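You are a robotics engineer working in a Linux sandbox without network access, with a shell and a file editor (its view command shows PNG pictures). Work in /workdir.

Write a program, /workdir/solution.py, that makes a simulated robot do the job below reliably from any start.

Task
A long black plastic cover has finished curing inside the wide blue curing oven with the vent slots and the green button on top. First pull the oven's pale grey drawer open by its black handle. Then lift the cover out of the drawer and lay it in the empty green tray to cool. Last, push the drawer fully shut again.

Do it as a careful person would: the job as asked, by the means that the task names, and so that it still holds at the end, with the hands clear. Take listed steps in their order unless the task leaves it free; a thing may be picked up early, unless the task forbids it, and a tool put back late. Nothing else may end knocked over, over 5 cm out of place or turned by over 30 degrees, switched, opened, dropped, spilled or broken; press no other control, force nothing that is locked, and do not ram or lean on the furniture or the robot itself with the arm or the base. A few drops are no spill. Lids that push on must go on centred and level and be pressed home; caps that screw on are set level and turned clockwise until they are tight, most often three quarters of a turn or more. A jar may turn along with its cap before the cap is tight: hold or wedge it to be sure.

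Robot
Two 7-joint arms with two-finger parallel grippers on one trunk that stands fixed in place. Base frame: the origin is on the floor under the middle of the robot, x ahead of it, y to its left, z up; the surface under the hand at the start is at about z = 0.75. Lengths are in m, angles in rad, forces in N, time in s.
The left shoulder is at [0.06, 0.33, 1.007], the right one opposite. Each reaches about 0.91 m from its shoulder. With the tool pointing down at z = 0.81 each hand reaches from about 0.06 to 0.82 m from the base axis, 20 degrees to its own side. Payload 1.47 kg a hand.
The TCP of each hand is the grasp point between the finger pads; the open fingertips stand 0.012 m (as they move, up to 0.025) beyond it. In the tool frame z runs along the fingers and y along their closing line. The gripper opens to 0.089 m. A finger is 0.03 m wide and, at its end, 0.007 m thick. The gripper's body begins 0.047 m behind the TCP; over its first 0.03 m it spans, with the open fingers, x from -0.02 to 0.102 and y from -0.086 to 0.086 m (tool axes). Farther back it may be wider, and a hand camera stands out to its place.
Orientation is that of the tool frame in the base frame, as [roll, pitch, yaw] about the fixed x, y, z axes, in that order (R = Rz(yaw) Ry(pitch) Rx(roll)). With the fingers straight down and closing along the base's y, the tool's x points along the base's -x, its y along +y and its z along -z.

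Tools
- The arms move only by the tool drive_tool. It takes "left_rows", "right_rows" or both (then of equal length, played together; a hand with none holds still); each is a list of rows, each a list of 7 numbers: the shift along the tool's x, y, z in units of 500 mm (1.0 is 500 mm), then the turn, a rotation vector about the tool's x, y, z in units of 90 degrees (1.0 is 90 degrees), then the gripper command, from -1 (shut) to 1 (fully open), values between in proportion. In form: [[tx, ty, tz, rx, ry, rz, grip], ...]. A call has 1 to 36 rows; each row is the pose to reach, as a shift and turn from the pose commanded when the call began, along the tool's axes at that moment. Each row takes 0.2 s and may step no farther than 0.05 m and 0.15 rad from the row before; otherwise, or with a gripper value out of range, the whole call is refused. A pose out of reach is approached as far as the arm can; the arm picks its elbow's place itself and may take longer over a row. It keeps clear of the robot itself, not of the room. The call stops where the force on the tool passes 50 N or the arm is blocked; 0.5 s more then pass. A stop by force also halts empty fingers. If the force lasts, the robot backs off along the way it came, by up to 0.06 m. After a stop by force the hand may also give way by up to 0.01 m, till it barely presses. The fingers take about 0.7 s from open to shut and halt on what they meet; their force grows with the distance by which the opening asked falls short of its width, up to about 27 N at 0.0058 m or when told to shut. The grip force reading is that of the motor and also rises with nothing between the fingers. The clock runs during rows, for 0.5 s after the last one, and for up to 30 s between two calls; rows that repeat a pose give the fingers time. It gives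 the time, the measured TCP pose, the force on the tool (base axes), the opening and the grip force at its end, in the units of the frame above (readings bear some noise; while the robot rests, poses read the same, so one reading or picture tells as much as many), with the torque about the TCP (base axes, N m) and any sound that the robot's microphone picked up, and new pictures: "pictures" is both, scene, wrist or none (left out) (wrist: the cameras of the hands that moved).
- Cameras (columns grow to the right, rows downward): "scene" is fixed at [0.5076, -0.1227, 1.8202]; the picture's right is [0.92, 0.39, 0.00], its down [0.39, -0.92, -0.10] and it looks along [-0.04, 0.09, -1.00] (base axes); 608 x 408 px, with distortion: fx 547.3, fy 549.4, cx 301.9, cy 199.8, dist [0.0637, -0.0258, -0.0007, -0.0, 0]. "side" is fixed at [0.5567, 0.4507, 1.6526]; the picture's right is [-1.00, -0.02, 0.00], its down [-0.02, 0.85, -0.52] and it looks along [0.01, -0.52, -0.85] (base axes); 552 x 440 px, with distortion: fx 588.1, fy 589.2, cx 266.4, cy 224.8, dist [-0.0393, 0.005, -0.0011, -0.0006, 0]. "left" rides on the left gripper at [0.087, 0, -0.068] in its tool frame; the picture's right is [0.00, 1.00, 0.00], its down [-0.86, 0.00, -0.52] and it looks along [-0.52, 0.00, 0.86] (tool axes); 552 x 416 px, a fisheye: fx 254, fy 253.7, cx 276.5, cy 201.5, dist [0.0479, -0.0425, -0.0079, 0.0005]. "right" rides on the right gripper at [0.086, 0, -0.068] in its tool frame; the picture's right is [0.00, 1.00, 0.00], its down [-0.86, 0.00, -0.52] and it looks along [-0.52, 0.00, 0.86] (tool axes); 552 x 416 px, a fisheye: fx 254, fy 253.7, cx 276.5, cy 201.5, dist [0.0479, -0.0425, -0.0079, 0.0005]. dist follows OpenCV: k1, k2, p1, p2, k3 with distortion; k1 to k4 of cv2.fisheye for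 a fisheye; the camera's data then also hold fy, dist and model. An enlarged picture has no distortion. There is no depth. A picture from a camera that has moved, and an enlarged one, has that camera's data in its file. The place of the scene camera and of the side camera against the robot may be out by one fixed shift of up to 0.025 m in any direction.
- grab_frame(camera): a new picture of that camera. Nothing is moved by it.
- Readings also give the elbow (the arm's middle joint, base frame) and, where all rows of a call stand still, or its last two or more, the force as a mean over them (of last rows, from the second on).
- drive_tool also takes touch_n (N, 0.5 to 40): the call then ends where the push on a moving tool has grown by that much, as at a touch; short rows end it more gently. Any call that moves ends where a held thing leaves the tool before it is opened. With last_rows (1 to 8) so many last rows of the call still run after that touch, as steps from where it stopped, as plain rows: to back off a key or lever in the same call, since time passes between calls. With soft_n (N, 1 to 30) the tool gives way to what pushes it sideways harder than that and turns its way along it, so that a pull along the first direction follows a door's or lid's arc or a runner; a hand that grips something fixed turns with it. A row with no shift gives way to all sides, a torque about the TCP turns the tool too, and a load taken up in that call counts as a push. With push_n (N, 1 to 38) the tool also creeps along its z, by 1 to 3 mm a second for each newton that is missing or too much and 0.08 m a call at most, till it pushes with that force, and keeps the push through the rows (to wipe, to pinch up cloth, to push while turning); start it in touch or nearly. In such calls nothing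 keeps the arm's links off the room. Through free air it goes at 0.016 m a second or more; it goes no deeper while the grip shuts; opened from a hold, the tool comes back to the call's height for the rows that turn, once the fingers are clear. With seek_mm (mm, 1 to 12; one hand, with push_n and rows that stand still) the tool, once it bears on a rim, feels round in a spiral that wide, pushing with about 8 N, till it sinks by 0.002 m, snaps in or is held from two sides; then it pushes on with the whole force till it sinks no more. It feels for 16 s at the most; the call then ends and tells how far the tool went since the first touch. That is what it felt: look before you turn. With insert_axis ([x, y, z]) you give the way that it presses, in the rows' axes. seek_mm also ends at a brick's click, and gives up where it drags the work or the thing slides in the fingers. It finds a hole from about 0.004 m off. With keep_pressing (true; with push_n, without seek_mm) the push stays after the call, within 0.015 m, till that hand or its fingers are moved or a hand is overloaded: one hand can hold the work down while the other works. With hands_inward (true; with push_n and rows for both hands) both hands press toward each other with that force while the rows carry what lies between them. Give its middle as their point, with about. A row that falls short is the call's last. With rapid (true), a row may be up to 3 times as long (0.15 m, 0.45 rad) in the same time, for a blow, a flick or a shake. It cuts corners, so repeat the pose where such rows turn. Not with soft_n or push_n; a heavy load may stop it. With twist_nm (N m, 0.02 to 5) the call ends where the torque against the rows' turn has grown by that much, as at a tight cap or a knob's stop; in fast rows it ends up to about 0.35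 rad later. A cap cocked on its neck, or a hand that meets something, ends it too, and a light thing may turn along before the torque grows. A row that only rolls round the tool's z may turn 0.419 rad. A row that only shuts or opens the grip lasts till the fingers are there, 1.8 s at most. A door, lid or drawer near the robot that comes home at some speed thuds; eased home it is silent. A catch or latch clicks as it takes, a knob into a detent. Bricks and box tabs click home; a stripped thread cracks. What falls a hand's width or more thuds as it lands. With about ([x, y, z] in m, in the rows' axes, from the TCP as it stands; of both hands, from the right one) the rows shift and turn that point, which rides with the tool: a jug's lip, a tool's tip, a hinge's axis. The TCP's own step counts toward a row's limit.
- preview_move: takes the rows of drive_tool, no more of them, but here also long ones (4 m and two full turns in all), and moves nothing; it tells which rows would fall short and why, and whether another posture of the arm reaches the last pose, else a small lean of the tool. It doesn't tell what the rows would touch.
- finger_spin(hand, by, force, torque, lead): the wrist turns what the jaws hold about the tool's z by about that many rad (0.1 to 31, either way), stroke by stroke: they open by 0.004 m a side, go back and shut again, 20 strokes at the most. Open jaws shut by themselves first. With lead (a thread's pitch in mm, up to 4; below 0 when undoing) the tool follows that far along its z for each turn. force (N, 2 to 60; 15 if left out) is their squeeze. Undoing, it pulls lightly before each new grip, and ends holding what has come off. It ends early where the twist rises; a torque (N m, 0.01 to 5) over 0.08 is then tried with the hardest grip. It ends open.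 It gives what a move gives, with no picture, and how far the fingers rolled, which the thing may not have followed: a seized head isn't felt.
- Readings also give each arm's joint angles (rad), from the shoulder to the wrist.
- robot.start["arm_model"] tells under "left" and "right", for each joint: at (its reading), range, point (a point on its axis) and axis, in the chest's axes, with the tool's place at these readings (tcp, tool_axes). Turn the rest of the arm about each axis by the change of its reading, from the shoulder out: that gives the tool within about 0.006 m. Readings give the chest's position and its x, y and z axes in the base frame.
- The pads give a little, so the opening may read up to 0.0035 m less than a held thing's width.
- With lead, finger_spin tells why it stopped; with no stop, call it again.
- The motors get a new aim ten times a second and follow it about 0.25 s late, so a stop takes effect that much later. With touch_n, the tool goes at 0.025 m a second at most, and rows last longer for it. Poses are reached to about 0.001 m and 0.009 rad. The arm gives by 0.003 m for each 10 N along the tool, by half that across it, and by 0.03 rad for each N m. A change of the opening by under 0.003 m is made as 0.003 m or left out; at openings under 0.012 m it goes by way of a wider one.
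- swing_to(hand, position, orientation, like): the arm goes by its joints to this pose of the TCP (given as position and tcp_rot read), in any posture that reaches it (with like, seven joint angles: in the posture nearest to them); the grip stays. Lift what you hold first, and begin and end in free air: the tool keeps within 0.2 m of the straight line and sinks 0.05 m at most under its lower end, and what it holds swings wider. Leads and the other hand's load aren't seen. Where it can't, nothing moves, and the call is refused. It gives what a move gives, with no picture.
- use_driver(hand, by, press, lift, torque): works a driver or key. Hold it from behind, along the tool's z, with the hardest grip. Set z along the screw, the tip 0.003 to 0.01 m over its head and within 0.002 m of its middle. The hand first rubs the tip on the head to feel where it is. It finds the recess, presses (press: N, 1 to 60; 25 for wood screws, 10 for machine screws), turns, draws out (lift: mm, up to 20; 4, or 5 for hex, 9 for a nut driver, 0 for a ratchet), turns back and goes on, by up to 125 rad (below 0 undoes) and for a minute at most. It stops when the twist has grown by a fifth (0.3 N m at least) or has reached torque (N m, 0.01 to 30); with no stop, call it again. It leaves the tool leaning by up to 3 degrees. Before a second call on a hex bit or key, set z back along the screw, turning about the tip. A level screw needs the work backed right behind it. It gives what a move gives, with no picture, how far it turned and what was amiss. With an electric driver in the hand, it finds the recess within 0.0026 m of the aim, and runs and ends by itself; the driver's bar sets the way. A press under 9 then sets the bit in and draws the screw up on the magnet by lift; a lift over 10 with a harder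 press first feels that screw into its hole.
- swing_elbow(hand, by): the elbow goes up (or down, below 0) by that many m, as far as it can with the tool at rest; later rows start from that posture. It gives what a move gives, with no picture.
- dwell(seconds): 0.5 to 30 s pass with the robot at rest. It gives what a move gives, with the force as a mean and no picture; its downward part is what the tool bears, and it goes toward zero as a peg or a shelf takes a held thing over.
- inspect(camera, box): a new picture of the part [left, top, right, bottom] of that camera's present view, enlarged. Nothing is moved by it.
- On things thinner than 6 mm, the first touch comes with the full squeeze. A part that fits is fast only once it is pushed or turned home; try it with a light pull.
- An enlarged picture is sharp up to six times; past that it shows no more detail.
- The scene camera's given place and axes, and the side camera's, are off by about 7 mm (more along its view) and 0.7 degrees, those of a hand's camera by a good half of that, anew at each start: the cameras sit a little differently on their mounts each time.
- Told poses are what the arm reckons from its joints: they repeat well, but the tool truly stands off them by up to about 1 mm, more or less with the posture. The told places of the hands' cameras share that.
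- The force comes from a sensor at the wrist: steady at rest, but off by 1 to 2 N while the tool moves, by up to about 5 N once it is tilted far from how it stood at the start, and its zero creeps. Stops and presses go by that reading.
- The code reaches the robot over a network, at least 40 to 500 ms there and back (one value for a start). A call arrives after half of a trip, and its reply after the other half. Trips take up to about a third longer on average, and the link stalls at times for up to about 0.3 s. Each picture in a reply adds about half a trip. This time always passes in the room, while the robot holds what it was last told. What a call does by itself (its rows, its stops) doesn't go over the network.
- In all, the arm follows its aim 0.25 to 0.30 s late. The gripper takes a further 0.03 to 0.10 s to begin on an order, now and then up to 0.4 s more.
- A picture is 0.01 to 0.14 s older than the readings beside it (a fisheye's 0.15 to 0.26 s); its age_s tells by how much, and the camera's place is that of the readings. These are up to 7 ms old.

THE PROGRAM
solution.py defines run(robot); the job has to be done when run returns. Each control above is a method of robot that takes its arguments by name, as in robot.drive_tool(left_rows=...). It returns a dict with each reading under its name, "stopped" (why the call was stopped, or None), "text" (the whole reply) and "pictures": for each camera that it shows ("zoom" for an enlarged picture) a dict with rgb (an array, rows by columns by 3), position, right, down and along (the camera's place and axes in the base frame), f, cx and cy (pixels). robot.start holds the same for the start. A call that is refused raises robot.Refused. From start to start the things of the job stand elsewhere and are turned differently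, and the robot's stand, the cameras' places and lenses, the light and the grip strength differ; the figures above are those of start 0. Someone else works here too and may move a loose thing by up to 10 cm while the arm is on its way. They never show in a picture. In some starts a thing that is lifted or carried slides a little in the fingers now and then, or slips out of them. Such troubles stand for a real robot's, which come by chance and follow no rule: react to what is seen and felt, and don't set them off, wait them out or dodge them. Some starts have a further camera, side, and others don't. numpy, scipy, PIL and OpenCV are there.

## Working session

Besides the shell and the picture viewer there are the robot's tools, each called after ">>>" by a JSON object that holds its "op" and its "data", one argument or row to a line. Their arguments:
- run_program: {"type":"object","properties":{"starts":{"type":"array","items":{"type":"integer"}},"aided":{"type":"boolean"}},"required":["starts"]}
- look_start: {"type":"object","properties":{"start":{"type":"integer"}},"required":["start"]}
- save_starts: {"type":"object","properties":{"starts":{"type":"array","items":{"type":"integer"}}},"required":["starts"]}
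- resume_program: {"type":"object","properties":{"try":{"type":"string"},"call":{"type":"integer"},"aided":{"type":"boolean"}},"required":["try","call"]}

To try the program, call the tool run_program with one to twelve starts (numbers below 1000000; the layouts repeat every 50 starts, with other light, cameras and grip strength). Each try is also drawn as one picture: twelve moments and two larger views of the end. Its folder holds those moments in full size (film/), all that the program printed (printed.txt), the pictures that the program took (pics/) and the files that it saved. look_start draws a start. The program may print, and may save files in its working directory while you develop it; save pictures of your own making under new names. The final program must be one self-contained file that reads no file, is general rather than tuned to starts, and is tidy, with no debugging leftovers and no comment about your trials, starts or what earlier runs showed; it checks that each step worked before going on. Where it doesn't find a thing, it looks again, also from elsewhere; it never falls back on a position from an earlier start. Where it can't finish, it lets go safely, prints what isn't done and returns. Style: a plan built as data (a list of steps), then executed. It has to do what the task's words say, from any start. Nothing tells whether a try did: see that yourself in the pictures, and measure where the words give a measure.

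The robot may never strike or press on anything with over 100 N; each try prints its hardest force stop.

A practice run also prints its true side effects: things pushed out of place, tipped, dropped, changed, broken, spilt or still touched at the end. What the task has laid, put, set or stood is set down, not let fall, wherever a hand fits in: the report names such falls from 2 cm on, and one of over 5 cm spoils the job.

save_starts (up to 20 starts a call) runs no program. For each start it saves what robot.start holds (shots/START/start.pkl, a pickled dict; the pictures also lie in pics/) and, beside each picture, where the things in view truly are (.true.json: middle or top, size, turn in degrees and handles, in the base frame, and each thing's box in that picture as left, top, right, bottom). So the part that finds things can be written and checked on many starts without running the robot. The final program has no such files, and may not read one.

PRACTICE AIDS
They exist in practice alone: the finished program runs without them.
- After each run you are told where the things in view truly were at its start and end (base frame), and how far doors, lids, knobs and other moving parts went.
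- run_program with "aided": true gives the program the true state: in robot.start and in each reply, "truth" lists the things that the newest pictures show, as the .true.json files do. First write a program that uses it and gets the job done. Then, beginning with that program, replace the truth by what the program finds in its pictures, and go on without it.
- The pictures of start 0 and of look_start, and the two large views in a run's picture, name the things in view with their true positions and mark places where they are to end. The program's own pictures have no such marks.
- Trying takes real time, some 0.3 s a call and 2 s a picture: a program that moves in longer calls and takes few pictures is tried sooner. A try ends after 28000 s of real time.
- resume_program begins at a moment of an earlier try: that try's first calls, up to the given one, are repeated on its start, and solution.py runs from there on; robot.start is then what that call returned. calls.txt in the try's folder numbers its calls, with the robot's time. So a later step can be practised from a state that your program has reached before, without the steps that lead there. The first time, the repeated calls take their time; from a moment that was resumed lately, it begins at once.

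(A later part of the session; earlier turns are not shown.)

```bash
cd /workdir && ls && cat build.sh && wc -l src/*.py && ls runs | tail -30
```

```text
build.sh
dev
pics
runs
shots
solution.py
src
src_ctx3
src_ctx4
src_ctx5
src_v1
start0
#!/bin/bash
cd /workdir; cat src/a_base.py src/b_see.py src/c_plan.py src/d_act.py > solution.py
[ "$1" = dev ] && cat src/z_dev.py >> solution.py
python3 -m py_compile solution.py && rm -rf __pycache__; wc -l solution.py
   76 src/a_base.py
  326 src/b_see.py
  263 src/c_plan.py
  486 src/d_act.py
   57 src/z_dev.py
 1208 total
026_start101
026_start105
026_start106
026_start114
026_start117
026_start118
026_start121
026_start122
026_start123
026_start124
026_start126
026_start129
027_start124
028_start114
028_start153
028_start160
028_start163
028_start166
028_start177
029_start30
029_start31
029_start32
029_start33
029_start34
029_start35
029_start36
029_start37
029_start38
029_start39
030_start35
```

```bash
cd /workdir && cat src/a_base.py && cat src/c_plan.py
```

```text
"""Open the curing oven's drawer, lay the cover in the green tray, shut the drawer."""
import contextlib
import functools
import itertools
from dataclasses import dataclass, replace

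import cv2
import numpy as np
from scipy.ndimage import map_coordinates
from scipy.spatial.transform import Rotation

X, Y, Z = np.eye(3)
BENCH = 0.75
FULL_OPENING = 0.0887


class Trouble(Exception):
    """A step did not work and cannot be retried any further."""


# ---------------------------------------------------------------- geometry

def unit(v):
    return v / (np.linalg.norm(v, axis=-1, keepdims=True) + 1e-12)


def turn(axis, degrees):
    return Rotation.from_rotvec(np.radians(degrees) * np.asarray(axis, float)).as_matrix()


def aim(fingers, across):
    """Tool axes with z along `fingers` and x as near to `across` as can be."""
    z = unit(np.asarray(fingers, float))
    x = unit(across - z * (across @ z))
    return np.c_[x, np.cross(z, x), z]


def placed(points, pose):
    """Points of a thing's own frame in the base frame; pose is (x, y, yaw), or many of them."""
    pose = np.asarray(pose, float)[..., None, :]
    c, s = np.cos(pose[..., 2]), np.sin(pose[..., 2])
    x = c * points[:, 0] - s * points[:, 1] + pose[..., 0]
    y = s * points[:, 0] + c * points[:, 1] + pose[..., 1]
    return np.stack([x, y, np.broadcast_to(points[:, 2], x.shape)], -1)


def rectangle(half, pose):
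    """Corners of a rectangle with these half sizes (x, y) at a pose."""
    return placed(np.r_[half, 0] * [(1, 1, 0), (1, -1, 0), (-1, -1, 0), (-1, 1, 0)], pose)


def box_edges(low, high, step=0.006):
    """Points along the twelve edges of a box."""
    ticks = [np.linspace(a, b, max(2, int(np.ceil((b - a) / step)) + 1)) for a, b in zip(low, high)]
    points = np.stack(np.meshgrid(*ticks, indexing="ij"), -1).reshape(-1, 3)
    return points[(np.isclose(points, low) | np.isclose(points, high)).sum(1) >= 2]


def tip_reach(opening):
    """How far the fingertips stand beyond the TCP at this opening."""
    return np.sqrt(0.055 ** 2 - (opening / 2 - 0.0089) ** 2) - 0.030


def gripper_boxes(opening):
    """Boxes round the two fingers, and round the rest of the gripper, in tool axes."""
    tip, half, link = tip_reach(opening), opening / 2, 0.053 + 0.39 * opening
    fingers = [((-0.015, half, tip - 0.013), (0.015, half + 0.007, tip)),
               ((-0.016, half, tip - 0.045), (0.016, half + 0.0135, tip - 0.013))]
    body = [((-0.017, half, tip - 0.058), (0.017, half + 0.02, tip - 0.04)),
            ((-0.017, half, tip - 0.07), (0.017, (link + half + 0.02) / 2, tip - 0.055)),
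            ((-0.008, half, tip - 0.09), (0.008, link, tip - 0.068)),
            ((-0.028, 0, -0.1), (0.028, 0.054, -0.044)),
            ((-0.039, 0, -0.2), (0.039, 0.054, -0.1)),
            ((-0.06, 0, -0.135), (0, 0.018, -0.083)),
            ((0.065, 0, -0.105), (0.11, 0.016, -0.048))]
    return [[box_edges(*box) * (1, side, 1) for box in part for side in (1, -1)] for part in (fingers, body)]


# ---------------------------------------------------------------- planning grips and ways

SHOULDER = np.array([0.06, -0.33, 1.007])
ARM_LENGTH = 0.645
DOWN = np.c_[Y, X, -Z]


def stretch(position, axes):
    """How far the right arm's wrist joint is from its shoulder in this tool pose."""
    wrist = position - 0.247 * axes[:, 2] - SHOULDER
    along = wrist @ axes[:, 2]
    return np.hypot(along, np.linalg.norm(wrist - along * axes[:, 2]) - 0.076)


def within_reach(position, axes):
    """The position, drawn level toward the shoulder as far as the arm needs."""
    while stretch(position, axes) > ARM_LENGTH - 0.008:
        position = position + 0.004 * unit((SHOULDER - position) * (1, 1, 0))
    return position


def slanted_axes(oven, point, beyond, tilts):
    """Tool axes tilted toward the oven no more than is needed to reach a point with the place `beyond` the TCP."""
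    for tilt in tilts:
        axes = oven.axes @ turn(Y, -tilt) @ DOWN
        if stretch(point - beyond * axes[:, 2], axes) < ARM_LENGTH - 0.01:
            break
    return axes


def clearances(points, solids):
    """Least distance from the points to each solid (frame, low corner, high corner, top); below 0 inside it."""
    distances = []
    for frame, low, high, top in solids:
        local = frame.local(np.atleast_2d(points))
        gap = np.c_[np.maximum(low - local[:, :2], local[:, :2] - high), local[:, 2] - top]
        distances.append((np.linalg.norm(gap.clip(0), axis=1) + gap.max(1).clip(None, 0)).min())
    return np.array(distances)


@functools.lru_cache(None)
def gripper_points(opening):
    return [np.vstack(part) for part in gripper_boxes(opening)]


def gripper_room(position, axes, opening, solids):
    """Clearances of the gripper; the fingers, which only nudge, are allowed nearer than its body."""
    fingers, body = (part @ axes.T + position for part in gripper_points(round(opening, 3)))
    return np.minimum(clearances(fingers, solids) + 0.006, clearances(body, solids))


@dataclass
class Grip:
    """Fingers closing along a thing's x on something `width` wide at `spot`, their tips `depth` over its foot.

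    They come down `opening` apart and `bias` off the middle. The hand leans about the closing line
    by `lean` and across it by `cant`; all this is turned about the thing's middle by `heading` (degrees).
    """
    spot: tuple
    width: float
    opening: float
    depth: float
    lean: float = 0.0
    cant: float = 0.0
    bias: float = 0.0
    heading: float = 0.0

    def at(self, thing):
        """The TCP's position and axes for this grip on the thing."""
        canted = turn(Y, -self.cant)
        axes = canted @ turn(X, self.lean) @ DOWN
        lowest = (-0.015 * np.clip(self.lean / 15, -1, 1), 0, tip_reach(self.width))
        position = np.array([self.spot[0] + self.bias, self.spot[1], 0.015]) - axes @ lowest
        tips = np.array([(x, y * (w / 2 + 0.007), tip_reach(w))
                         for x in (-0.015, 0.015) for y in (-1, 1) for w in (self.opening, self.width)])
        position += canted[:, 2] * (self.depth - (tips @ axes.T + position)[:, 2].min()) / canted[2, 2]
        frame = thing.axes @ turn(Z, self.heading)
        return thing.point() + frame @ position, frame @ axes

    def settled(self):
        """The same hold once the thing has lined up with the pads and lies flat."""
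        return replace(self, cant=0.0, bias=0.0, opening=self.width)

    def pose_under(self, hand):
        """The pose of the thing that the hand holds in this grip."""
        yaw = np.arctan2(hand.axes[1, 1], hand.axes[0, 1]) - np.radians(self.heading)
        offset = self.settled().at(Thing(None, np.array([0, 0, yaw])))[0]
        return np.r_[(hand.position - offset)[:2], yaw]

    @property
    def place(self):
        """What the grips on the same wall of a thing have in common."""
        return self.spot[0], self.heading

    @property
    def release(self):
        """The opening that frees the thing."""
        return max(self.width + 0.008, 0.02)


def pinches(kind):
    """Ways to take an open shell by one of its long walls or by its right end wall, each with a cost."""
    for side, lean, cant, shift in itertools.product((-1, 1), range(-20, 56, 5), np.arange(-15, 23, 2.5), (-0.03, 0, 0.02)):
        pries = cant * side > 0
        yield ((cant / 10) ** 2 * (2.5 if pries else 1) + (lean / 35) ** 2 + (shift / 0.04) ** 2,
               Grip((side * (kind.width / 2 - 0.001), shift), 0.003, 0.019, 0.005, lean, cant))
    for lean, cant in itertools.product(np.arange(0, 51, 2.5), (0, -5, -10)):
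        yield (3 + (cant / 7) ** 2 + (lean / 35) ** 2,
               Grip((kind.length / 2 - 0.001, -0.008 * min(lean / 15, 1)), 0.003, 0.016, 0.005, lean, cant, heading=-90))


def straddles(kind):
    """Ways to take a thing across its width, each with a cost above that of a good pinch."""
    gaps = (0.003, 0.006, 0.009)
    shifts = (0, -0.015, -0.03) if kind.length > 0.1 else (0,)
    depth = max(0.002, kind.height - 0.032)
    for lean, near, far, shift in itertools.product(range(0, 51, 5), gaps, gaps, shifts):
        yield (10 + (lean / 30) ** 2 + (0.003 / near) ** 2 + (0.003 / far) ** 2 + (shift / 0.02) ** 2,
               Grip((0, shift), kind.width, kind.width + near + far, depth, lean, bias=(far - near) / 2))


def best_grip(options, thing, goal, solids):
    """The cheapest grip that is in reach and clear of the solids, both at the thing and at its goal."""
    ranked = []
    for cost, grip in options:
        position, axes = grip.at(thing)
        reach = max(stretch(position, axes), stretch(position + 0.04 * Z, axes) - 0.003)
        if reach < ARM_LENGTH - 0.002:
            reach = max(reach, stretch(*grip.settled().at(goal)))
            ranked.append((cost + (max(0, reach - 0.625) / 0.015) ** 2, grip))
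    best, least = None, np.inf
    for cost, grip in sorted(ranked, key=lambda entry: entry[0]):
        if cost > least:
            break
        room = np.minimum(*(gripper_room(*grip.at(thing), opening, solids) for opening in (grip.opening, grip.width)))
        if room.min() > 0.005:
            room = np.r_[room, gripper_room(*grip.settled().at(goal), grip.release, solids) + 0.004]
            cost += (((0.016 - room).clip(0) / 0.006) ** 2).sum()
            if cost < least:
                best, least = grip, cost
    return best


def way_out(cover, grip, oven, walls):
    """Hand poses that take the held cover to where the walls leave it room, and then up over them."""
    position, axes = grip.settled().at(cover)
    shell = box_edges((-0.035, -0.09, 0), (0.035, 0.09, cover.kind.height), 0.02)
    held = (placed(shell + cover.foot * Z, cover.pose) - position) @ axes
    position = grip.at(cover)[0] + 0.02 * Z
    askew = np.degrees(oven.pose[2] - cover.pose[2])
    options = []
    for shift, straighten, cant in itertools.product(np.arange(-0.09, 0.041, 0.005), (0, 0.5, 1), {grip.cant, 0.0}):
        axes = turn(Z, straighten * askew) @ replace(grip, cant=cant).at(cover)[1]
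        low = position + shift * oven.axes[:, 0]
        room = min(*clearances(held @ axes.T + low, walls), *gripper_room(low, axes, grip.width, walls))
        over = [max(0, stretch(low + rise * Z, axes) - ARM_LENGTH + 0.004) for rise in (0, 0.09)]
        cost = 20 * max(0, 0.008 - room) - min(room, 0.025) + 10 * over[0] + 0.5 * over[1]
        options.append((cost + 0.03 * abs(shift) + 2e-5 * straighten * abs(askew), low, axes))
    _, low, axes = min(options, key=lambda option: option[0])
    for tilt in range(0, 26, 5):
        tilted = turn(oven.axes[:, 1], -tilt) @ axes
        high = np.r_[low[:2], BENCH + PLATE_TOP + 0.035 - (held @ tilted.T)[:, 2].min()]
        if stretch(high, tilted) < ARM_LENGTH - 0.004:
            break
    return (low, axes), (high, tilted)


# ---------------------------------------------------------------- making room for the drawer

WANTED_TRAVEL = 0.155
UNDER_HANDLE = 0.04
SPAN = 0.07


def free_travel(oven, thing):
    """How far the drawer can come out before its front or its handle meets the thing."""
    rim = oven.local(thing.rim())
    fronts = [(PLATE_HALF, PLATE_FRONT)] + [(HANDLE_HALF, -HANDLE_BAR / 2)] * (thing.kind.height > UNDER_HANDLE)
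    return min(front - rim[abs(rim[:, 1]) < half + 0.003, 0].max(initial=-1) for half, front in fronts) - 0.004


def squared(thing, yaw):
    """The thing turned, by the least angle, till it looks as it would at `yaw`."""
    period = np.radians(thing.kind.period)
    return replace(thing, pose=np.r_[thing.pose[:2], yaw + period * np.round((thing.pose[2] - yaw) / period)])


def best_route(bench, thing, heights, ends, extra=0.0):
    """Cost, three points and lift of the straight or right-angled route that is lowest, barest and shortest."""
    start = np.broadcast_to(thing.pose[:2], ends.shape)
    bends = [(start + ends) / 2, np.c_[ends[:, 0], start[:, 1]], np.c_[start[:, 0], ends[:, 1]]]
    routes = np.array([np.stack([start, bend, ends], 1) for bend in bends])
    legs = np.diff(routes, axis=2)
    points = routes[:, :, :2] + np.linspace(0, 1, 30).reshape(-1, 1, 1, 1, 1) * legs
    away = np.minimum(*(np.linalg.norm(points - end[:, None], axis=-1) for end in (start, ends))) > 0.007
    cells = bench.index(points)
    crossed = away * bench.under(heights, thing.kind.footprint + 0.001, thing.axes)[cells[..., 0], cells[..., 1]]
    lifts = crossed.max((0, 3)) + 0.012
    costs = (np.linalg.norm(legs, axis=3) * (2 + 10 * (crossed > 0).mean(0))).sum(2) + 10 * lifts + extra
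    best = np.unravel_index(costs.argmin(), costs.shape)
    return costs[best], routes[best], lifts[best]


def parking(bench, thing, others, zones):
    """The cheapest bare place in reach outside the zones: its cost, its pose and the ground covered on the way.

    A zone is given by its corners and the height up to which a thing may stay in it.
    """
    heights, banned = bench.heights(others), np.zeros(bench.clutter.shape, np.float32)
    for corners, height in zones:
        if thing.kind.height > height:
            bench.paint(banned, corners, 1)
    footprint = thing.kind.footprint
    fits = bench.under(heights, footprint + 0.002, thing.axes) == 0
    spare = cv2.distanceTransform(fits.astype(np.uint8), cv2.DIST_L2, 3) * bench.CELL
    fits &= bench.under(banned, footprint[:1] + 0.004, thing.axes) == 0
    fits &= np.linalg.norm(bench.cells - SHOULDER[:2], axis=2) < max(0.69, np.linalg.norm(thing.pose[:2] - SHOULDER[:2]))
    if not fits.any():
        return np.inf, thing.pose, []
    nearest = np.linalg.norm(bench.cells[fits] - thing.pose[:2], axis=1).argsort()
    chosen = np.r_[nearest[:600], nearest[600:5000:7]]
    cost, route, _ = best_route(bench, thing, heights, bench.cells[fits][chosen], 40 * (0.008 - spare[fits][chosen]).clip(0))
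    poses = np.c_[route, np.full(3, thing.pose[2])]
    return cost, poses[2], [(np.vstack(rectangle(half + 0.002, poses[leg:leg + 2])), 0) for half in footprint for leg in (0, 1)]


def after(things, moves):
    return [replace(thing, pose=moves.get(index, thing.pose)) for index, thing in enumerate(things)]


def clear_away(bench, things, index, zones, yaw, neighbours=()):
    """Cost and moves {index: pose}, in order, that take one thing out of the zones; neighbours may give way first."""
    options = []
    for ousted in (group for count in range(len(neighbours) + 1) for group in itertools.combinations(neighbours, count)):
        others = [thing for i, thing in enumerate(things) if i != index and i not in ousted]
        cost, pose, ground = parking(bench, squared(things[index], yaw), others, zones)
        moves = {}
        for i in ousted:
            more, move = clear_away(bench, after(things, moves), i, zones + ground, yaw)
            cost, moves = cost + more, {**moves, **move}
        options.append((cost + 0.25, {**moves, index: pose}))
    return min(options, key=lambda option: option[0])


def make_room(bench, things, oven):
    """The moves (thing, pose) that best trade the drawer's travel against handling other things."""
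    least, best = np.inf, {}
    for travel, cost in ((0.165, 0.0), (WANTED_TRAVEL, 0.3), (0.145, 2.0), (0.135, 4.0)):
        zones = [(rectangle((travel - PLATE_FRONT, PLATE_HALF), oven.pose), 0),
                 (rectangle((travel + 0.09, HANDLE_HALF), oven.pose), UNDER_HANDLE)]
        moves = {}
        for index in sorted(range(len(things)), key=lambda i: -things[i].pose[1]):
            loose = [i for i, thing in enumerate(things) if thing.kind.width < SPAN and i not in moves]
            if cost < least and index in loose and free_travel(oven, things[index]) < travel:
                gaps = clearances(things[index].corners(), [things[i].solid() for i in loose])
                neighbours = [i for i, gap in zip(loose, gaps) if gap < 0.05 and i != index]
                more, extra = clear_away(bench, after(things, moves), index, zones, oven.pose[2], neighbours)
                cost, moves = cost + more, {**moves, **extra}
        if cost < least:
            least, best = cost, moves
    return [(things[index], pose) for index, pose in best.items()]
```

```bash
cd /workdir && cat src/d_act.py
```

```text
# ---------------------------------------------------------------- the hands

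CRUISE = 0.92
HOVER = 0.11
OVERHEAD = turn(X, 20) @ DOWN
FORWARD = turn(Y, -38) @ aim(-Z, -X)
SIDELONG = turn(X, -68) @ aim(-Z, -Y)
SWING_PLACE = np.array([0.52, -0.15, 1.05])
EASY_POSTURE = [-0.5, 0.4, 1.0, 1.8, -0.3, 1.4, -1.1]


class Miss(Trouble):
    """One attempt went wrong in a way that another look and another attempt can mend."""


class Hand:
    """One arm, moved along straight lines."""

    def __init__(self, robot, side):
        self.robot, self.side, self.reply = robot, side, robot.start
        self.opening = FULL_OPENING
        self.mount = np.zeros(6)

    @property
    def position(self):
        return np.array(self.reply[self.side + "_position"])

    @property
    def axes(self):
        return Rotation.from_euler("xyz", self.reply[self.side + "_tcp_rot"]).as_matrix()

    @property
    def width(self):
        return self.reply[self.side + "_width"]

    def drive(self, position=None, axes=None, opening=None, step=0.035, settle=0, **options):
        """Go straight to a pose; returns why the move was stopped, or None."""
        position = self.position if position is None else position
        axes = self.axes if axes is None else axes
        self.opening = self.opening if opening is None else min(opening, FULL_OPENING)
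        grip = float(2 * self.opening / FULL_OPENING - 1)
        while True:
            shift = (position - self.position) @ self.axes
            twist = Rotation.from_matrix(self.axes.T @ axes).as_rotvec()
            count = int(max(np.linalg.norm(shift) / step, np.linalg.norm(twist) / 0.12)) + 1
            shares = [min(1, row / count) for row in range(1, count + settle + 1)]
            rows = [[*map(float, share * np.r_[shift / 0.5, twist / (np.pi / 2)]), grip] for share in shares[:36]]
            before = self.position
            self.reply = self.robot.drive_tool(**{self.side + "_rows": rows}, **options)
            if self.reply["stopped"] or count <= 36 or np.linalg.norm(self.position - before) < 0.01:
                return self.reply["stopped"]

    def move(self, position=None, axes=None, opening=None, **options):
        """A move through free air, which has to arrive."""
        stopped = self.drive(position, axes, opening, **options)
        if stopped:
            raise Miss(stopped)
        if position is not None and np.linalg.norm(self.position - position) > 0.015:
            raise Miss("the hand did not get where it was sent")

    def feel(self, position, axes=None, force=5, step=0.005):
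        """Creep toward a pose till something is touched; returns how far short of it the hand is."""
        way = unit(position - self.position)
        self.drive(position, axes, step=step, touch_n=force)
        return (position - self.position) @ way

    def rise(self, height):
        if self.position[2] < height - 0.005:
            self.move(within_reach(np.r_[self.position[:2], height], self.axes))

    def unwind(self):
        """Swing the shoulder round, high over the bench, if its first joint is heading for its end."""
        first, second = self.reply[self.side + "_joint angles"][:2]
        if second < 0 and abs(first) > 1.3:
            self.drive(within_reach(np.r_[self.position[:2], max(self.position[2], CRUISE)], self.axes))
            self.move(SWING_PLACE, DOWN)
            with contextlib.suppress(self.robot.Refused):
                self.reply = self.robot.swing_to(hand=self.side, position=self.reply[self.side + "_position"],
                                                 orientation=self.reply[self.side + "_tcp_rot"], like=EASY_POSTURE)

    def travel(self, position, axes, opening=None):
        """Go, with empty fingers, to a pose over the top of everything on the bench."""
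        self.unwind()
        position = within_reach(position, axes)
        if np.linalg.norm((position - self.position)[:2]) > 0.03:
            self.rise(CRUISE)
        if position[2] < CRUISE - 0.015:
            self.move(within_reach(np.r_[position[:2], np.clip(self.position[2], CRUISE, 0.95)], axes), axes, opening)
        self.move(position, axes, opening, settle=2)

    def view(self):
        picture = self.robot.grab_frame(camera=self.side)
        return View({**self.reply, "pictures": picture["pictures"]}, self.side, self.mount)

    def look_from(self, position, axes):
        self.travel(position, axes, FULL_OPENING)
        return self.view()

    def holds(self, width):
        return self.opening == 0 and width / 2 < self.width < width + 0.008

    def check_hold(self, width):
        if not self.holds(width):
            raise Miss("the thing slipped out of the fingers")

    def carry(self, position, axes, width, step=0.02, **options):
        self.move(position, axes, step=step, **options)
        self.check_hold(width)

    def let_go(self):
        """Set down whatever is held, open the fingers a little and rise clear."""
        self.drive(settle=3)
        if self.opening == 0 and self.width > 0.0015:
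            self.feel(np.r_[self.position[:2], BENCH + 0.02])
            self.drive(opening=max(self.width + 0.01, 0.02), settle=2)
        self.drive(within_reach(np.r_[self.position[:2], max(self.position[2], CRUISE)], self.axes), step=0.015)


# ---------------------------------------------------------------- the job

OVEN_LOOKOUTS = [(0.58, -0.07, 1.02), (0.55, -0.3, 1.02), (0.5, 0.13, 1.02), (0.42, -0.07, 1.05)]
BENCH_LOOKOUTS = [(-0.14, -0.2), (-0.34, -0.14), (-0.32, 0.1), (-0.15, 0.02)]
ROUGH_SPANS = (0.012, 0.009, 0.006, 0.004, 0.003, 0.002)
ALL_WAYS = range(-100, 80, 10)


class Job:
    """What is known about the bench, and the steps that work on it."""

    def __init__(self, robot):
        self.hand, self.watcher = Hand(robot, "right"), Hand(robot, "left")
        self.oven = self.tray = self.cover = self.bench = None
        self.things, self.views, self.homes = [], [], {}
        self.failed_grips = []
        self.drawn = 0.0

    # ---- looking

    def spot(self, x, y=0.0):
        """The pose of a place given in the oven's frame."""
        return np.r_[self.oven.point(x, y)[:2], self.oven.pose[2]]

    def look_down(self, x, y):
        """A view from over a place given in the oven's frame."""
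        return self.hand.look_from(self.oven.point(x, y, 0.23), self.oven.axes @ OVERHEAD)

    def find_oven(self):
        hand = self.hand
        for x, y, z in OVEN_LOOKOUTS:
            hand.mount[:] = 0
            views = [hand.look_from(np.array([x, y, z]), turn(Y, 10) @ FORWARD)]
            for oven in search(views, OVEN, (x + 0.22, y, 0), (0.2, 0.24), range(-20, 21, 5), step=0.01):
                views.append(hand.look_from(oven.point(-0.09, 0, 0.17), oven.axes @ FORWARD))
                refine(views, [oven], [oven.pose, hand.mount], ROUGH_SPANS)
                if match(views, OVEN, oven.pose[None], BENCH, 0.004)[0] > 0.6:
                    return oven, views
        raise Trouble("the oven was not found")

    def find_tray(self):
        views = self.views
        for x, y in [(-0.42, 0.1), (-0.45, 0.25), (-0.45, -0.1), (-0.45, -0.3)]:
            for tray in search(views, TRAY, self.spot(x, y), (0.16, 0.22), ALL_WAYS, step=0.014):
                return tray
            views = [self.look_down(x, y - 0.05), self.watcher.view()]
        raise Trouble("the green tray was not found")

    def find_cover(self):
        """Look for the cover in the drawer, in the tray and on the things between, first where it was last."""
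        pan = self.spot((PLATE_BACK + PAN_BACK) / 2 - self.drawn)
        places = [(pan, (0.065, 0.09), [PAN_FLOOR], lookout) for lookout in ((-0.11, -0.07), (-0.15, 0.02))]
        for x, y in (self.oven.local(self.tray.point())[:2], (-0.28, 0.08), (-0.28, -0.15)):
            places.append((self.spot(x, y), (0.15, 0.16), [TRAY_FLOOR, 0.016, 0.028], (x, y - 0.07)))
        if self.cover:
            places.sort(key=lambda place: np.hypot(*(self.cover.pose - place[0])[:2]))
        views = []
        for middle, reach, feet, lookout in places:
            views = views[-1:] + [self.look_down(*lookout)]
            found = [cover for foot in feet for cover in search(views, COVER, middle, reach, ALL_WAYS, BENCH + foot)]
            if found:
                cover = max(found, key=lambda cover: match(views, COVER, cover.pose[None], cover.foot, 0.0015)[0])
                refine(views, [cover], [cover.pose])
                return cover
        raise Trouble("the cover was not found")

    def sight(self, thing, views, reach):
        """Update the thing's pose if the views show it within `reach` of where it was last known."""
        kind = thing.kind
        yaws = [yaw for yaw in range(-90, 90, 10) if abs(yaw) <= (kind.period / 2 if reach > 0.03 else 10)]
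        taken = [other.solid() for other in self.others(thing) if kind is not COVER]
        step = 0.012 if kind is TRAY else 0.007
        for found in search(views, kind, thing.pose, (reach, reach), yaws, thing.foot, step, count=3, trust=0.15):
            if (clearances(found.point(), taken) > 0.01).all():
                refine(views, [found], [found.pose])
                thing.pose = found.pose
                return True
        return False

    def find_again(self, thing):
        """Look from three sides for a thing round its last known place; it is taken to have turned least."""
        x, y, _ = self.oven.local(thing.point())
        views = [self.look_down(x + dx, y + dy) for dx, dy in ((0.03, -0.15), (-0.09, -0.03), (0, -0.05))]
        if not self.sight(thing, views, 0.14):
            raise Trouble(f"the {thing.kind.name} was not found again")
        period = np.radians(thing.kind.period)
        thing.pose[2] -= period * np.round((thing.pose[2] - self.homes[thing][2]) / period)

    def look_at_drawer(self):
        """Measure by its front plate how far the drawer stands out; unseen, it stays as it was felt."""
        oven = self.oven
        for x, y in ((-0.09, 0), (-0.13, -0.06)):
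            views = [self.hand.look_from(oven.point(x - self.drawn, y, 0.17), oven.axes @ FORWARD)]
            for plate in search(views, DRAWER, self.spot(-TRAVEL / 2), (TRAVEL / 2 + 0.01, 0), (0,), step=0.004):
                refine(views, [plate], [plate.pose])
                self.drawn = -oven.local(plate.point())[0]
                return

    # ---- what stands where

    def others(self, thing):
        return [other for other in self.things if other is not thing]

    def walls(self):
        """The oven and, with all the space in front of it, the drawer's front plate."""
        return [(self.oven, (OVEN_FRONT, -OVEN_HALF - 0.005), (OVEN_BACK, OVEN_HALF + 0.005), OVEN_TOP + 0.004),
                (self.oven, (-1, -PLATE_HALF), (PLATE_BACK - self.drawn, PLATE_HALF), PLATE_TOP + 0.001)]

    def solids(self, without, give=0.0):
        """Everything that the gripper has to keep off, but for one thing; loose things may `give` way so far."""
        drawer = [(PLATE_FRONT, PLATE_BACK, PLATE_HALF, PLATE_TOP + 0.001),
                  (-HANDLE_BAR / 2, PLATE_FRONT, HANDLE_HALF, HANDLE_Z + HANDLE_BAR / 2),
                  (PLATE_BACK, PLATE_BACK + 0.008, PAN_HALF, PAN_LIP + 0.004),
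                  (PAN_BACK - 0.008, PAN_BACK, PAN_HALF, PAN_LIP + 0.004)]
        x, y = TRAY.width / 2, TRAY.length / 2
        return (self.walls()[:1]
                + [(self.oven, (front - self.drawn, -half), (back - self.drawn, half), top) for front, back, half, top in drawer]
                + [(self.tray, (s * x - 0.006, -y), (s * x + 0.006, y), TRAY.height) for s in (-1, 1)]
                + [(self.tray, (-x, s * y - 0.006), (x, s * y + 0.006), TRAY.height) for s in (-1, 1)]
                + [thing.solid(-give) for thing in self.others(without) if thing is not self.tray])

    def bed(self):
        """The cover as it is to lie in the tray."""
        return Thing(COVER, self.tray.pose.copy(), BENCH + TRAY_FLOOR)

    def in_tray(self, cover):
        corners = abs(self.tray.local(cover.corners(-0.006)))[:, :2]
        return (corners < (TRAY.width / 2 - 0.008, TRAY.length / 2 - 0.008)).all()

    # ---- handling

    def choose_grip(self, thing, goal):
        """The best grip on the thing; one at a place where the fingers have failed counts as worse."""
        options = [*straddles(thing.kind), *(pinches(COVER) if thing.kind is COVER else ())]
        options = [(cost + 12 * self.failed_grips.count(grip.place), grip) for cost, grip in options]
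        for give in (0.0, 0.004, 0.008):
            grip = best_grip(options, thing, goal, self.solids(thing, give))
            if grip:
                return grip
        raise Trouble(f"no clear grip on the {thing.kind.name} is in reach")

    def take(self, thing, goal, attempt):
        """Grip a thing that is to go to `goal`, after a last look from just above; returns the grip."""
        hand, name = self.hand, thing.kind.name
        for _ in range(4):
            grip, before = self.choose_grip(thing, goal), thing.pose.copy()
            position, axes = grip.at(thing)
            view = hand.look_from(position + HOVER * Z - 0.015 * self.oven.axes[:, 0], axes)
            if not self.sight(thing, [view], 0.014):
                raise Miss(f"the {name} is not where it was")
            if np.hypot(*(thing.pose - before)[:2]) < 0.005 and abs(thing.pose[2] - before[2]) < 0.08:
                break
        position, axes = grip.at(thing)
        position = position + (0, 0.0015, -0.0015)[attempt % 3] * axes[:, 1]
        hand.move(within_reach(position + HOVER * Z, axes), axes, grip.opening, settle=1)
        hand.move(position + 0.05 * Z, axes, step=0.02, settle=1)
        if hand.feel(position, axes) < 0.005 + 0.002 * min(attempt, 2):
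            hand.move(opening=0, settle=2)
        if not hand.holds(grip.width):
            self.failed_grips.append(grip.place)
            raise Miss(f"the fingers did not get hold of the {name}")
        return grip

    def set_down(self, goal, grip, slack):
        """Lower the held thing till it rests and let go; False, still holding it, if it rests over `slack` too high."""
        hand = self.hand
        position, axes = grip.settled().at(goal)
        if hand.position[2] > position[2] + 0.05:
            hand.carry(position + 0.045 * Z, axes, grip.width)
        short = hand.feel(position - 0.012 * Z, axes) - 0.012
        if short > 0.006 and hand.holds(grip.width):
            short = hand.feel(position - 0.012 * Z, axes, 9) - 0.012
        hand.check_hold(grip.width)
        if short > slack:
            return False
        hand.move(opening=grip.release, settle=2)
        hand.move(within_reach(np.r_[hand.position[:2], position[2] + HOVER], axes), step=0.015)
        return True

    def lift_out(self, cover, grip):
        """Raise the held cover out of the drawer, or off whatever it lies on."""
        hand = self.hand
        position, axes = grip.at(cover)
        way = [(position + 0.02 * Z, axes), (position + (BENCH + PLATE_TOP + 0.04 - cover.foot) * Z, axes)]
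        if self.oven.local(cover.point())[0] > PLATE_BACK - self.drawn:
            way[1:] = way_out(cover, grip, self.oven, self.walls())
        for position, axes in way:
            hand.carry(position, axes, grip.width, 0.005, touch_n=12)

    def lay_in_tray(self, grip):
        """Carry the held cover over the tray, which the other hand's camera watches, and set it down."""
        hand = self.hand
        height = max(hand.position[2], BENCH + PLATE_TOP + 0.055)
        for _ in range(4):
            position, axes = grip.settled().at(self.bed())
            hand.carry(within_reach(np.r_[position[:2], height], axes), axes, grip.width, 0.03)
            before = self.tray.pose.copy()
            self.sight(self.tray, [self.watcher.view()], 0.13)
            if np.hypot(*(self.tray.pose - before)[:2]) < 0.015 and self.set_down(self.bed(), grip, 0.018):
                return
            hand.rise(height)
        raise Miss("the cover does not rest on the tray's floor")

    # ---- the steps; each is told how many attempts at it have failed

    def survey(self, attempt):
        """Find the oven, the tray and the things in front of the drawer; learn both cameras' mounts."""
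        hand, watcher = self.hand, self.watcher
        watcher.drive(np.array([0.38, 0.45, 1.1]), SIDELONG)
        self.oven, slanted = self.find_oven()
        self.views = [self.look_down(x, y) for x, y in BENCH_LOOKOUTS]
        refine(slanted + self.views, [self.oven], [self.oven.pose, hand.mount], ROUGH_SPANS)
        self.tray = self.find_tray()
        self.things = [self.tray] + search(self.views, BOARD, self.spot(-0.38, -0.05), (0.14, 0.2), ALL_WAYS, step=0.012)
        found = [thing for kind in (PAD, SPONGE, BRUSH) for thing in search(self.views, kind, self.spot(-0.2), (0.16, 0.26), ALL_WAYS[::2])]
        for thing in found + search(self.views, LAMP, self.spot(-0.2), (0.16, 0.24), range(-45, 45, 15), step=0.006, count=4):
            if clearances(thing.point(), [other.solid() for other in self.things]).min() > 0.015:
                self.things.append(thing)
        everything = [self.oven] + self.things
        refine(slanted + self.views, everything, [thing.pose for thing in everything] + [hand.mount])
        self.homes = {thing: thing.pose.copy() for thing in self.things}
        self.bench = BenchMap(self.views, self.things, self.oven)
        watcher.drive(self.tray.point() + (0, 0.3, 0.33), SIDELONG, settle=2)
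        refine([watcher.view()], [self.tray], [watcher.mount], ROUGH_SPANS)

    def relocate(self, attempt, thing, pose, tolerance):
        """Carry a thing, low over the bench, to a pose, unless it is already that near to it."""
        hand, name, goal = self.hand, thing.kind.name, replace(thing, pose=pose)
        if attempt:
            self.find_again(thing)
        if np.linalg.norm(thing.corners() - goal.corners(), axis=1).max() < tolerance:
            return
        if clearances(goal.rim(), self.solids(thing)).min() < 0 or free_travel(self.oven, goal) < self.drawn:
            raise Trouble(f"the place for the {name} is not free")
        grip = self.take(thing, goal, attempt)
        carried = squared(replace(goal, pose=np.r_[grip.pose_under(hand)[:2], pose[2]]), self.oven.pose[2])
        _, route, lift = best_route(self.bench, carried, self.bench.heights(self.others(thing)), pose[None, :2])
        try:
            for waypoint, step in zip(np.c_[route, (carried.pose[2], carried.pose[2], pose[2])], (0.01, 0.02, 0.02)):
                position, axes = grip.settled().at(replace(goal, pose=waypoint))
                hand.carry(position + lift * Z, axes, grip.width, step)
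            if not self.set_down(goal, grip, 0.03):
                raise Miss(f"the {name} does not rest on the bench there")
        finally:
            thing.pose = grip.pose_under(hand)
        hand.move(opening=FULL_OPENING, settle=2)
        if not self.sight(thing, [hand.view()], 0.02) or np.linalg.norm(thing.corners() - goal.corners(), axis=1).max() > 0.015:
            raise Miss(f"the {name} is not where it was put")

    def open_drawer(self, attempt):
        hand, oven = self.hand, self.oven
        room = min(free_travel(oven, thing) for thing in self.things)
        travel = min(TRAVEL + 0.02, max(room, min(WANTED_TRAVEL, room + 0.04)))
        if attempt:
            self.look_at_drawer()
        handle = oven.point(-self.drawn, 0, HANDLE_Z)
        axes = slanted_axes(oven, handle, 0.013, range(35, 61, 5))
        hand.travel(handle - 0.08 * axes[:, 2], axes, 0.028)
        hand.move(handle - 0.045 * axes[:, 2], axes, step=0.02)
        try:
            if hand.feel(handle - 0.013 * axes[:, 2], axes, 8) > 0.005:
                raise Miss("the fingers met something on their way to the handle")
            hand.drive(opening=0, settle=3, soft_n=4)
            if not hand.holds(HANDLE_BAR):
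                raise Miss("the fingers missed the handle")
            start = hand.position
            hand.feel(start - (travel - self.drawn) * oven.axes[:, 0], axes, 14 + 3 * attempt)
            self.drawn += (start - hand.position) @ oven.axes[:, 0]
            gripped = hand.holds(HANDLE_BAR)
        finally:
            hand.drive(opening=0.023, settle=1)
            hand.drive(hand.position - 0.07 * axes[:, 2], step=0.02)
        if not gripped or self.drawn < min(travel, TRAVEL) - 0.01 * (1 + attempt):
            raise Miss("the drawer did not come out far enough")

    def move_cover(self, attempt):
        hand = self.hand
        cover = self.cover = self.find_cover()
        grip = self.take(cover, self.bed(), attempt)
        try:
            self.lift_out(cover, grip)
            self.lay_in_tray(grip)
        finally:
            cover.pose = grip.pose_under(hand)
        self.cover = self.find_cover()
        if not self.sight(self.tray, [hand.view(), self.watcher.view()], 0.13):
            self.find_again(self.tray)
        if not self.in_tray(self.cover):
            raise Miss("the cover does not lie inside the tray")

    def shut_drawer(self, attempt):
        hand, oven = self.hand, self.oven
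        axes = slanted_axes(oven, oven.point(PLATE_FRONT, 0, 0.069), tip_reach(0), (45, 50))

        def against(out):
            return oven.point(PLATE_FRONT - out - 0.005, 0, 0.069) - tip_reach(0) * axes[:, 2]

        self.look_at_drawer()
        hand.travel(against(self.drawn + 0.025) + 0.04 * Z, axes, 0)
        hand.move(against(self.drawn + 0.012), axes, step=0.015)
        short = hand.feel(against(0.014), axes, 12 + 3 * attempt)
        if short < 0.005:
            short = hand.feel(against(-0.014), axes, 12 + 3 * attempt, step=0.0015) - 0.028
        felt = self.drawn = max(0, short + 0.014)
        hand.move(hand.position - 0.04 * oven.axes[:, 0] + 0.05 * Z, step=0.02)
        self.look_at_drawer()
        if max(felt, self.drawn) > 0.005:
            raise Miss("the drawer is not fully shut")

    def withdraw(self, attempt):
        self.hand.travel(np.array([0.45, -0.3, 1.03]), DOWN, FULL_OPENING)


# ---------------------------------------------------------------- the plan

@dataclass
class Step:
    """One step of the plan; where it is `vital` and fails, the steps after it are left undone."""
    text: str
    action: object
    arguments: tuple = ()
    vital: bool = False
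    attempts: int = 7


def make_plan(job):
    moves = make_room(job.bench, job.things, job.oven)
    aside = [Step(f"set the {thing.kind.name} aside", job.relocate, (thing, pose, 0.005)) for thing, pose in moves]
    back = [Step(f"put the {thing.kind.name} back", job.relocate, (thing, job.homes[thing], 0.012)) for thing, _ in moves]
    return [*aside,
            Step("pull the drawer open", job.open_drawer, vital=True, attempts=4),
            Step("lay the cover in the green tray", job.move_cover, vital=True),
            Step("push the drawer shut", job.shut_drawer, attempts=4),
            *reversed(back),
            Step("take the hand clear", job.withdraw)]


def perform(job, step):
    """Try a step till it has worked; after a failed attempt the hand is empty and clear."""
    for attempt in range(step.attempts):
        try:
            step.action(attempt, *step.arguments)
            return True
        except (Trouble, ValueError, job.hand.robot.Refused) as trouble:
            print(f"{step.text}: {trouble}")
            job.hand.let_go()
            if not isinstance(trouble, Miss):
                break
    return False


def execute(job, plan):
    for index, step in enumerate(plan):
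        if not perform(job, step):
            for undone in plan[index:] if step.vital else [step]:
                print("Not done:", undone.text)
            if step.vital:
                return


def run(robot):
    job = Job(robot)
    if perform(job, Step("look over the bench", job.survey, attempts=2)):
        execute(job, make_plan(job))
    else:
        print("Not done: the drawer was not opened and the cover was not moved")
```

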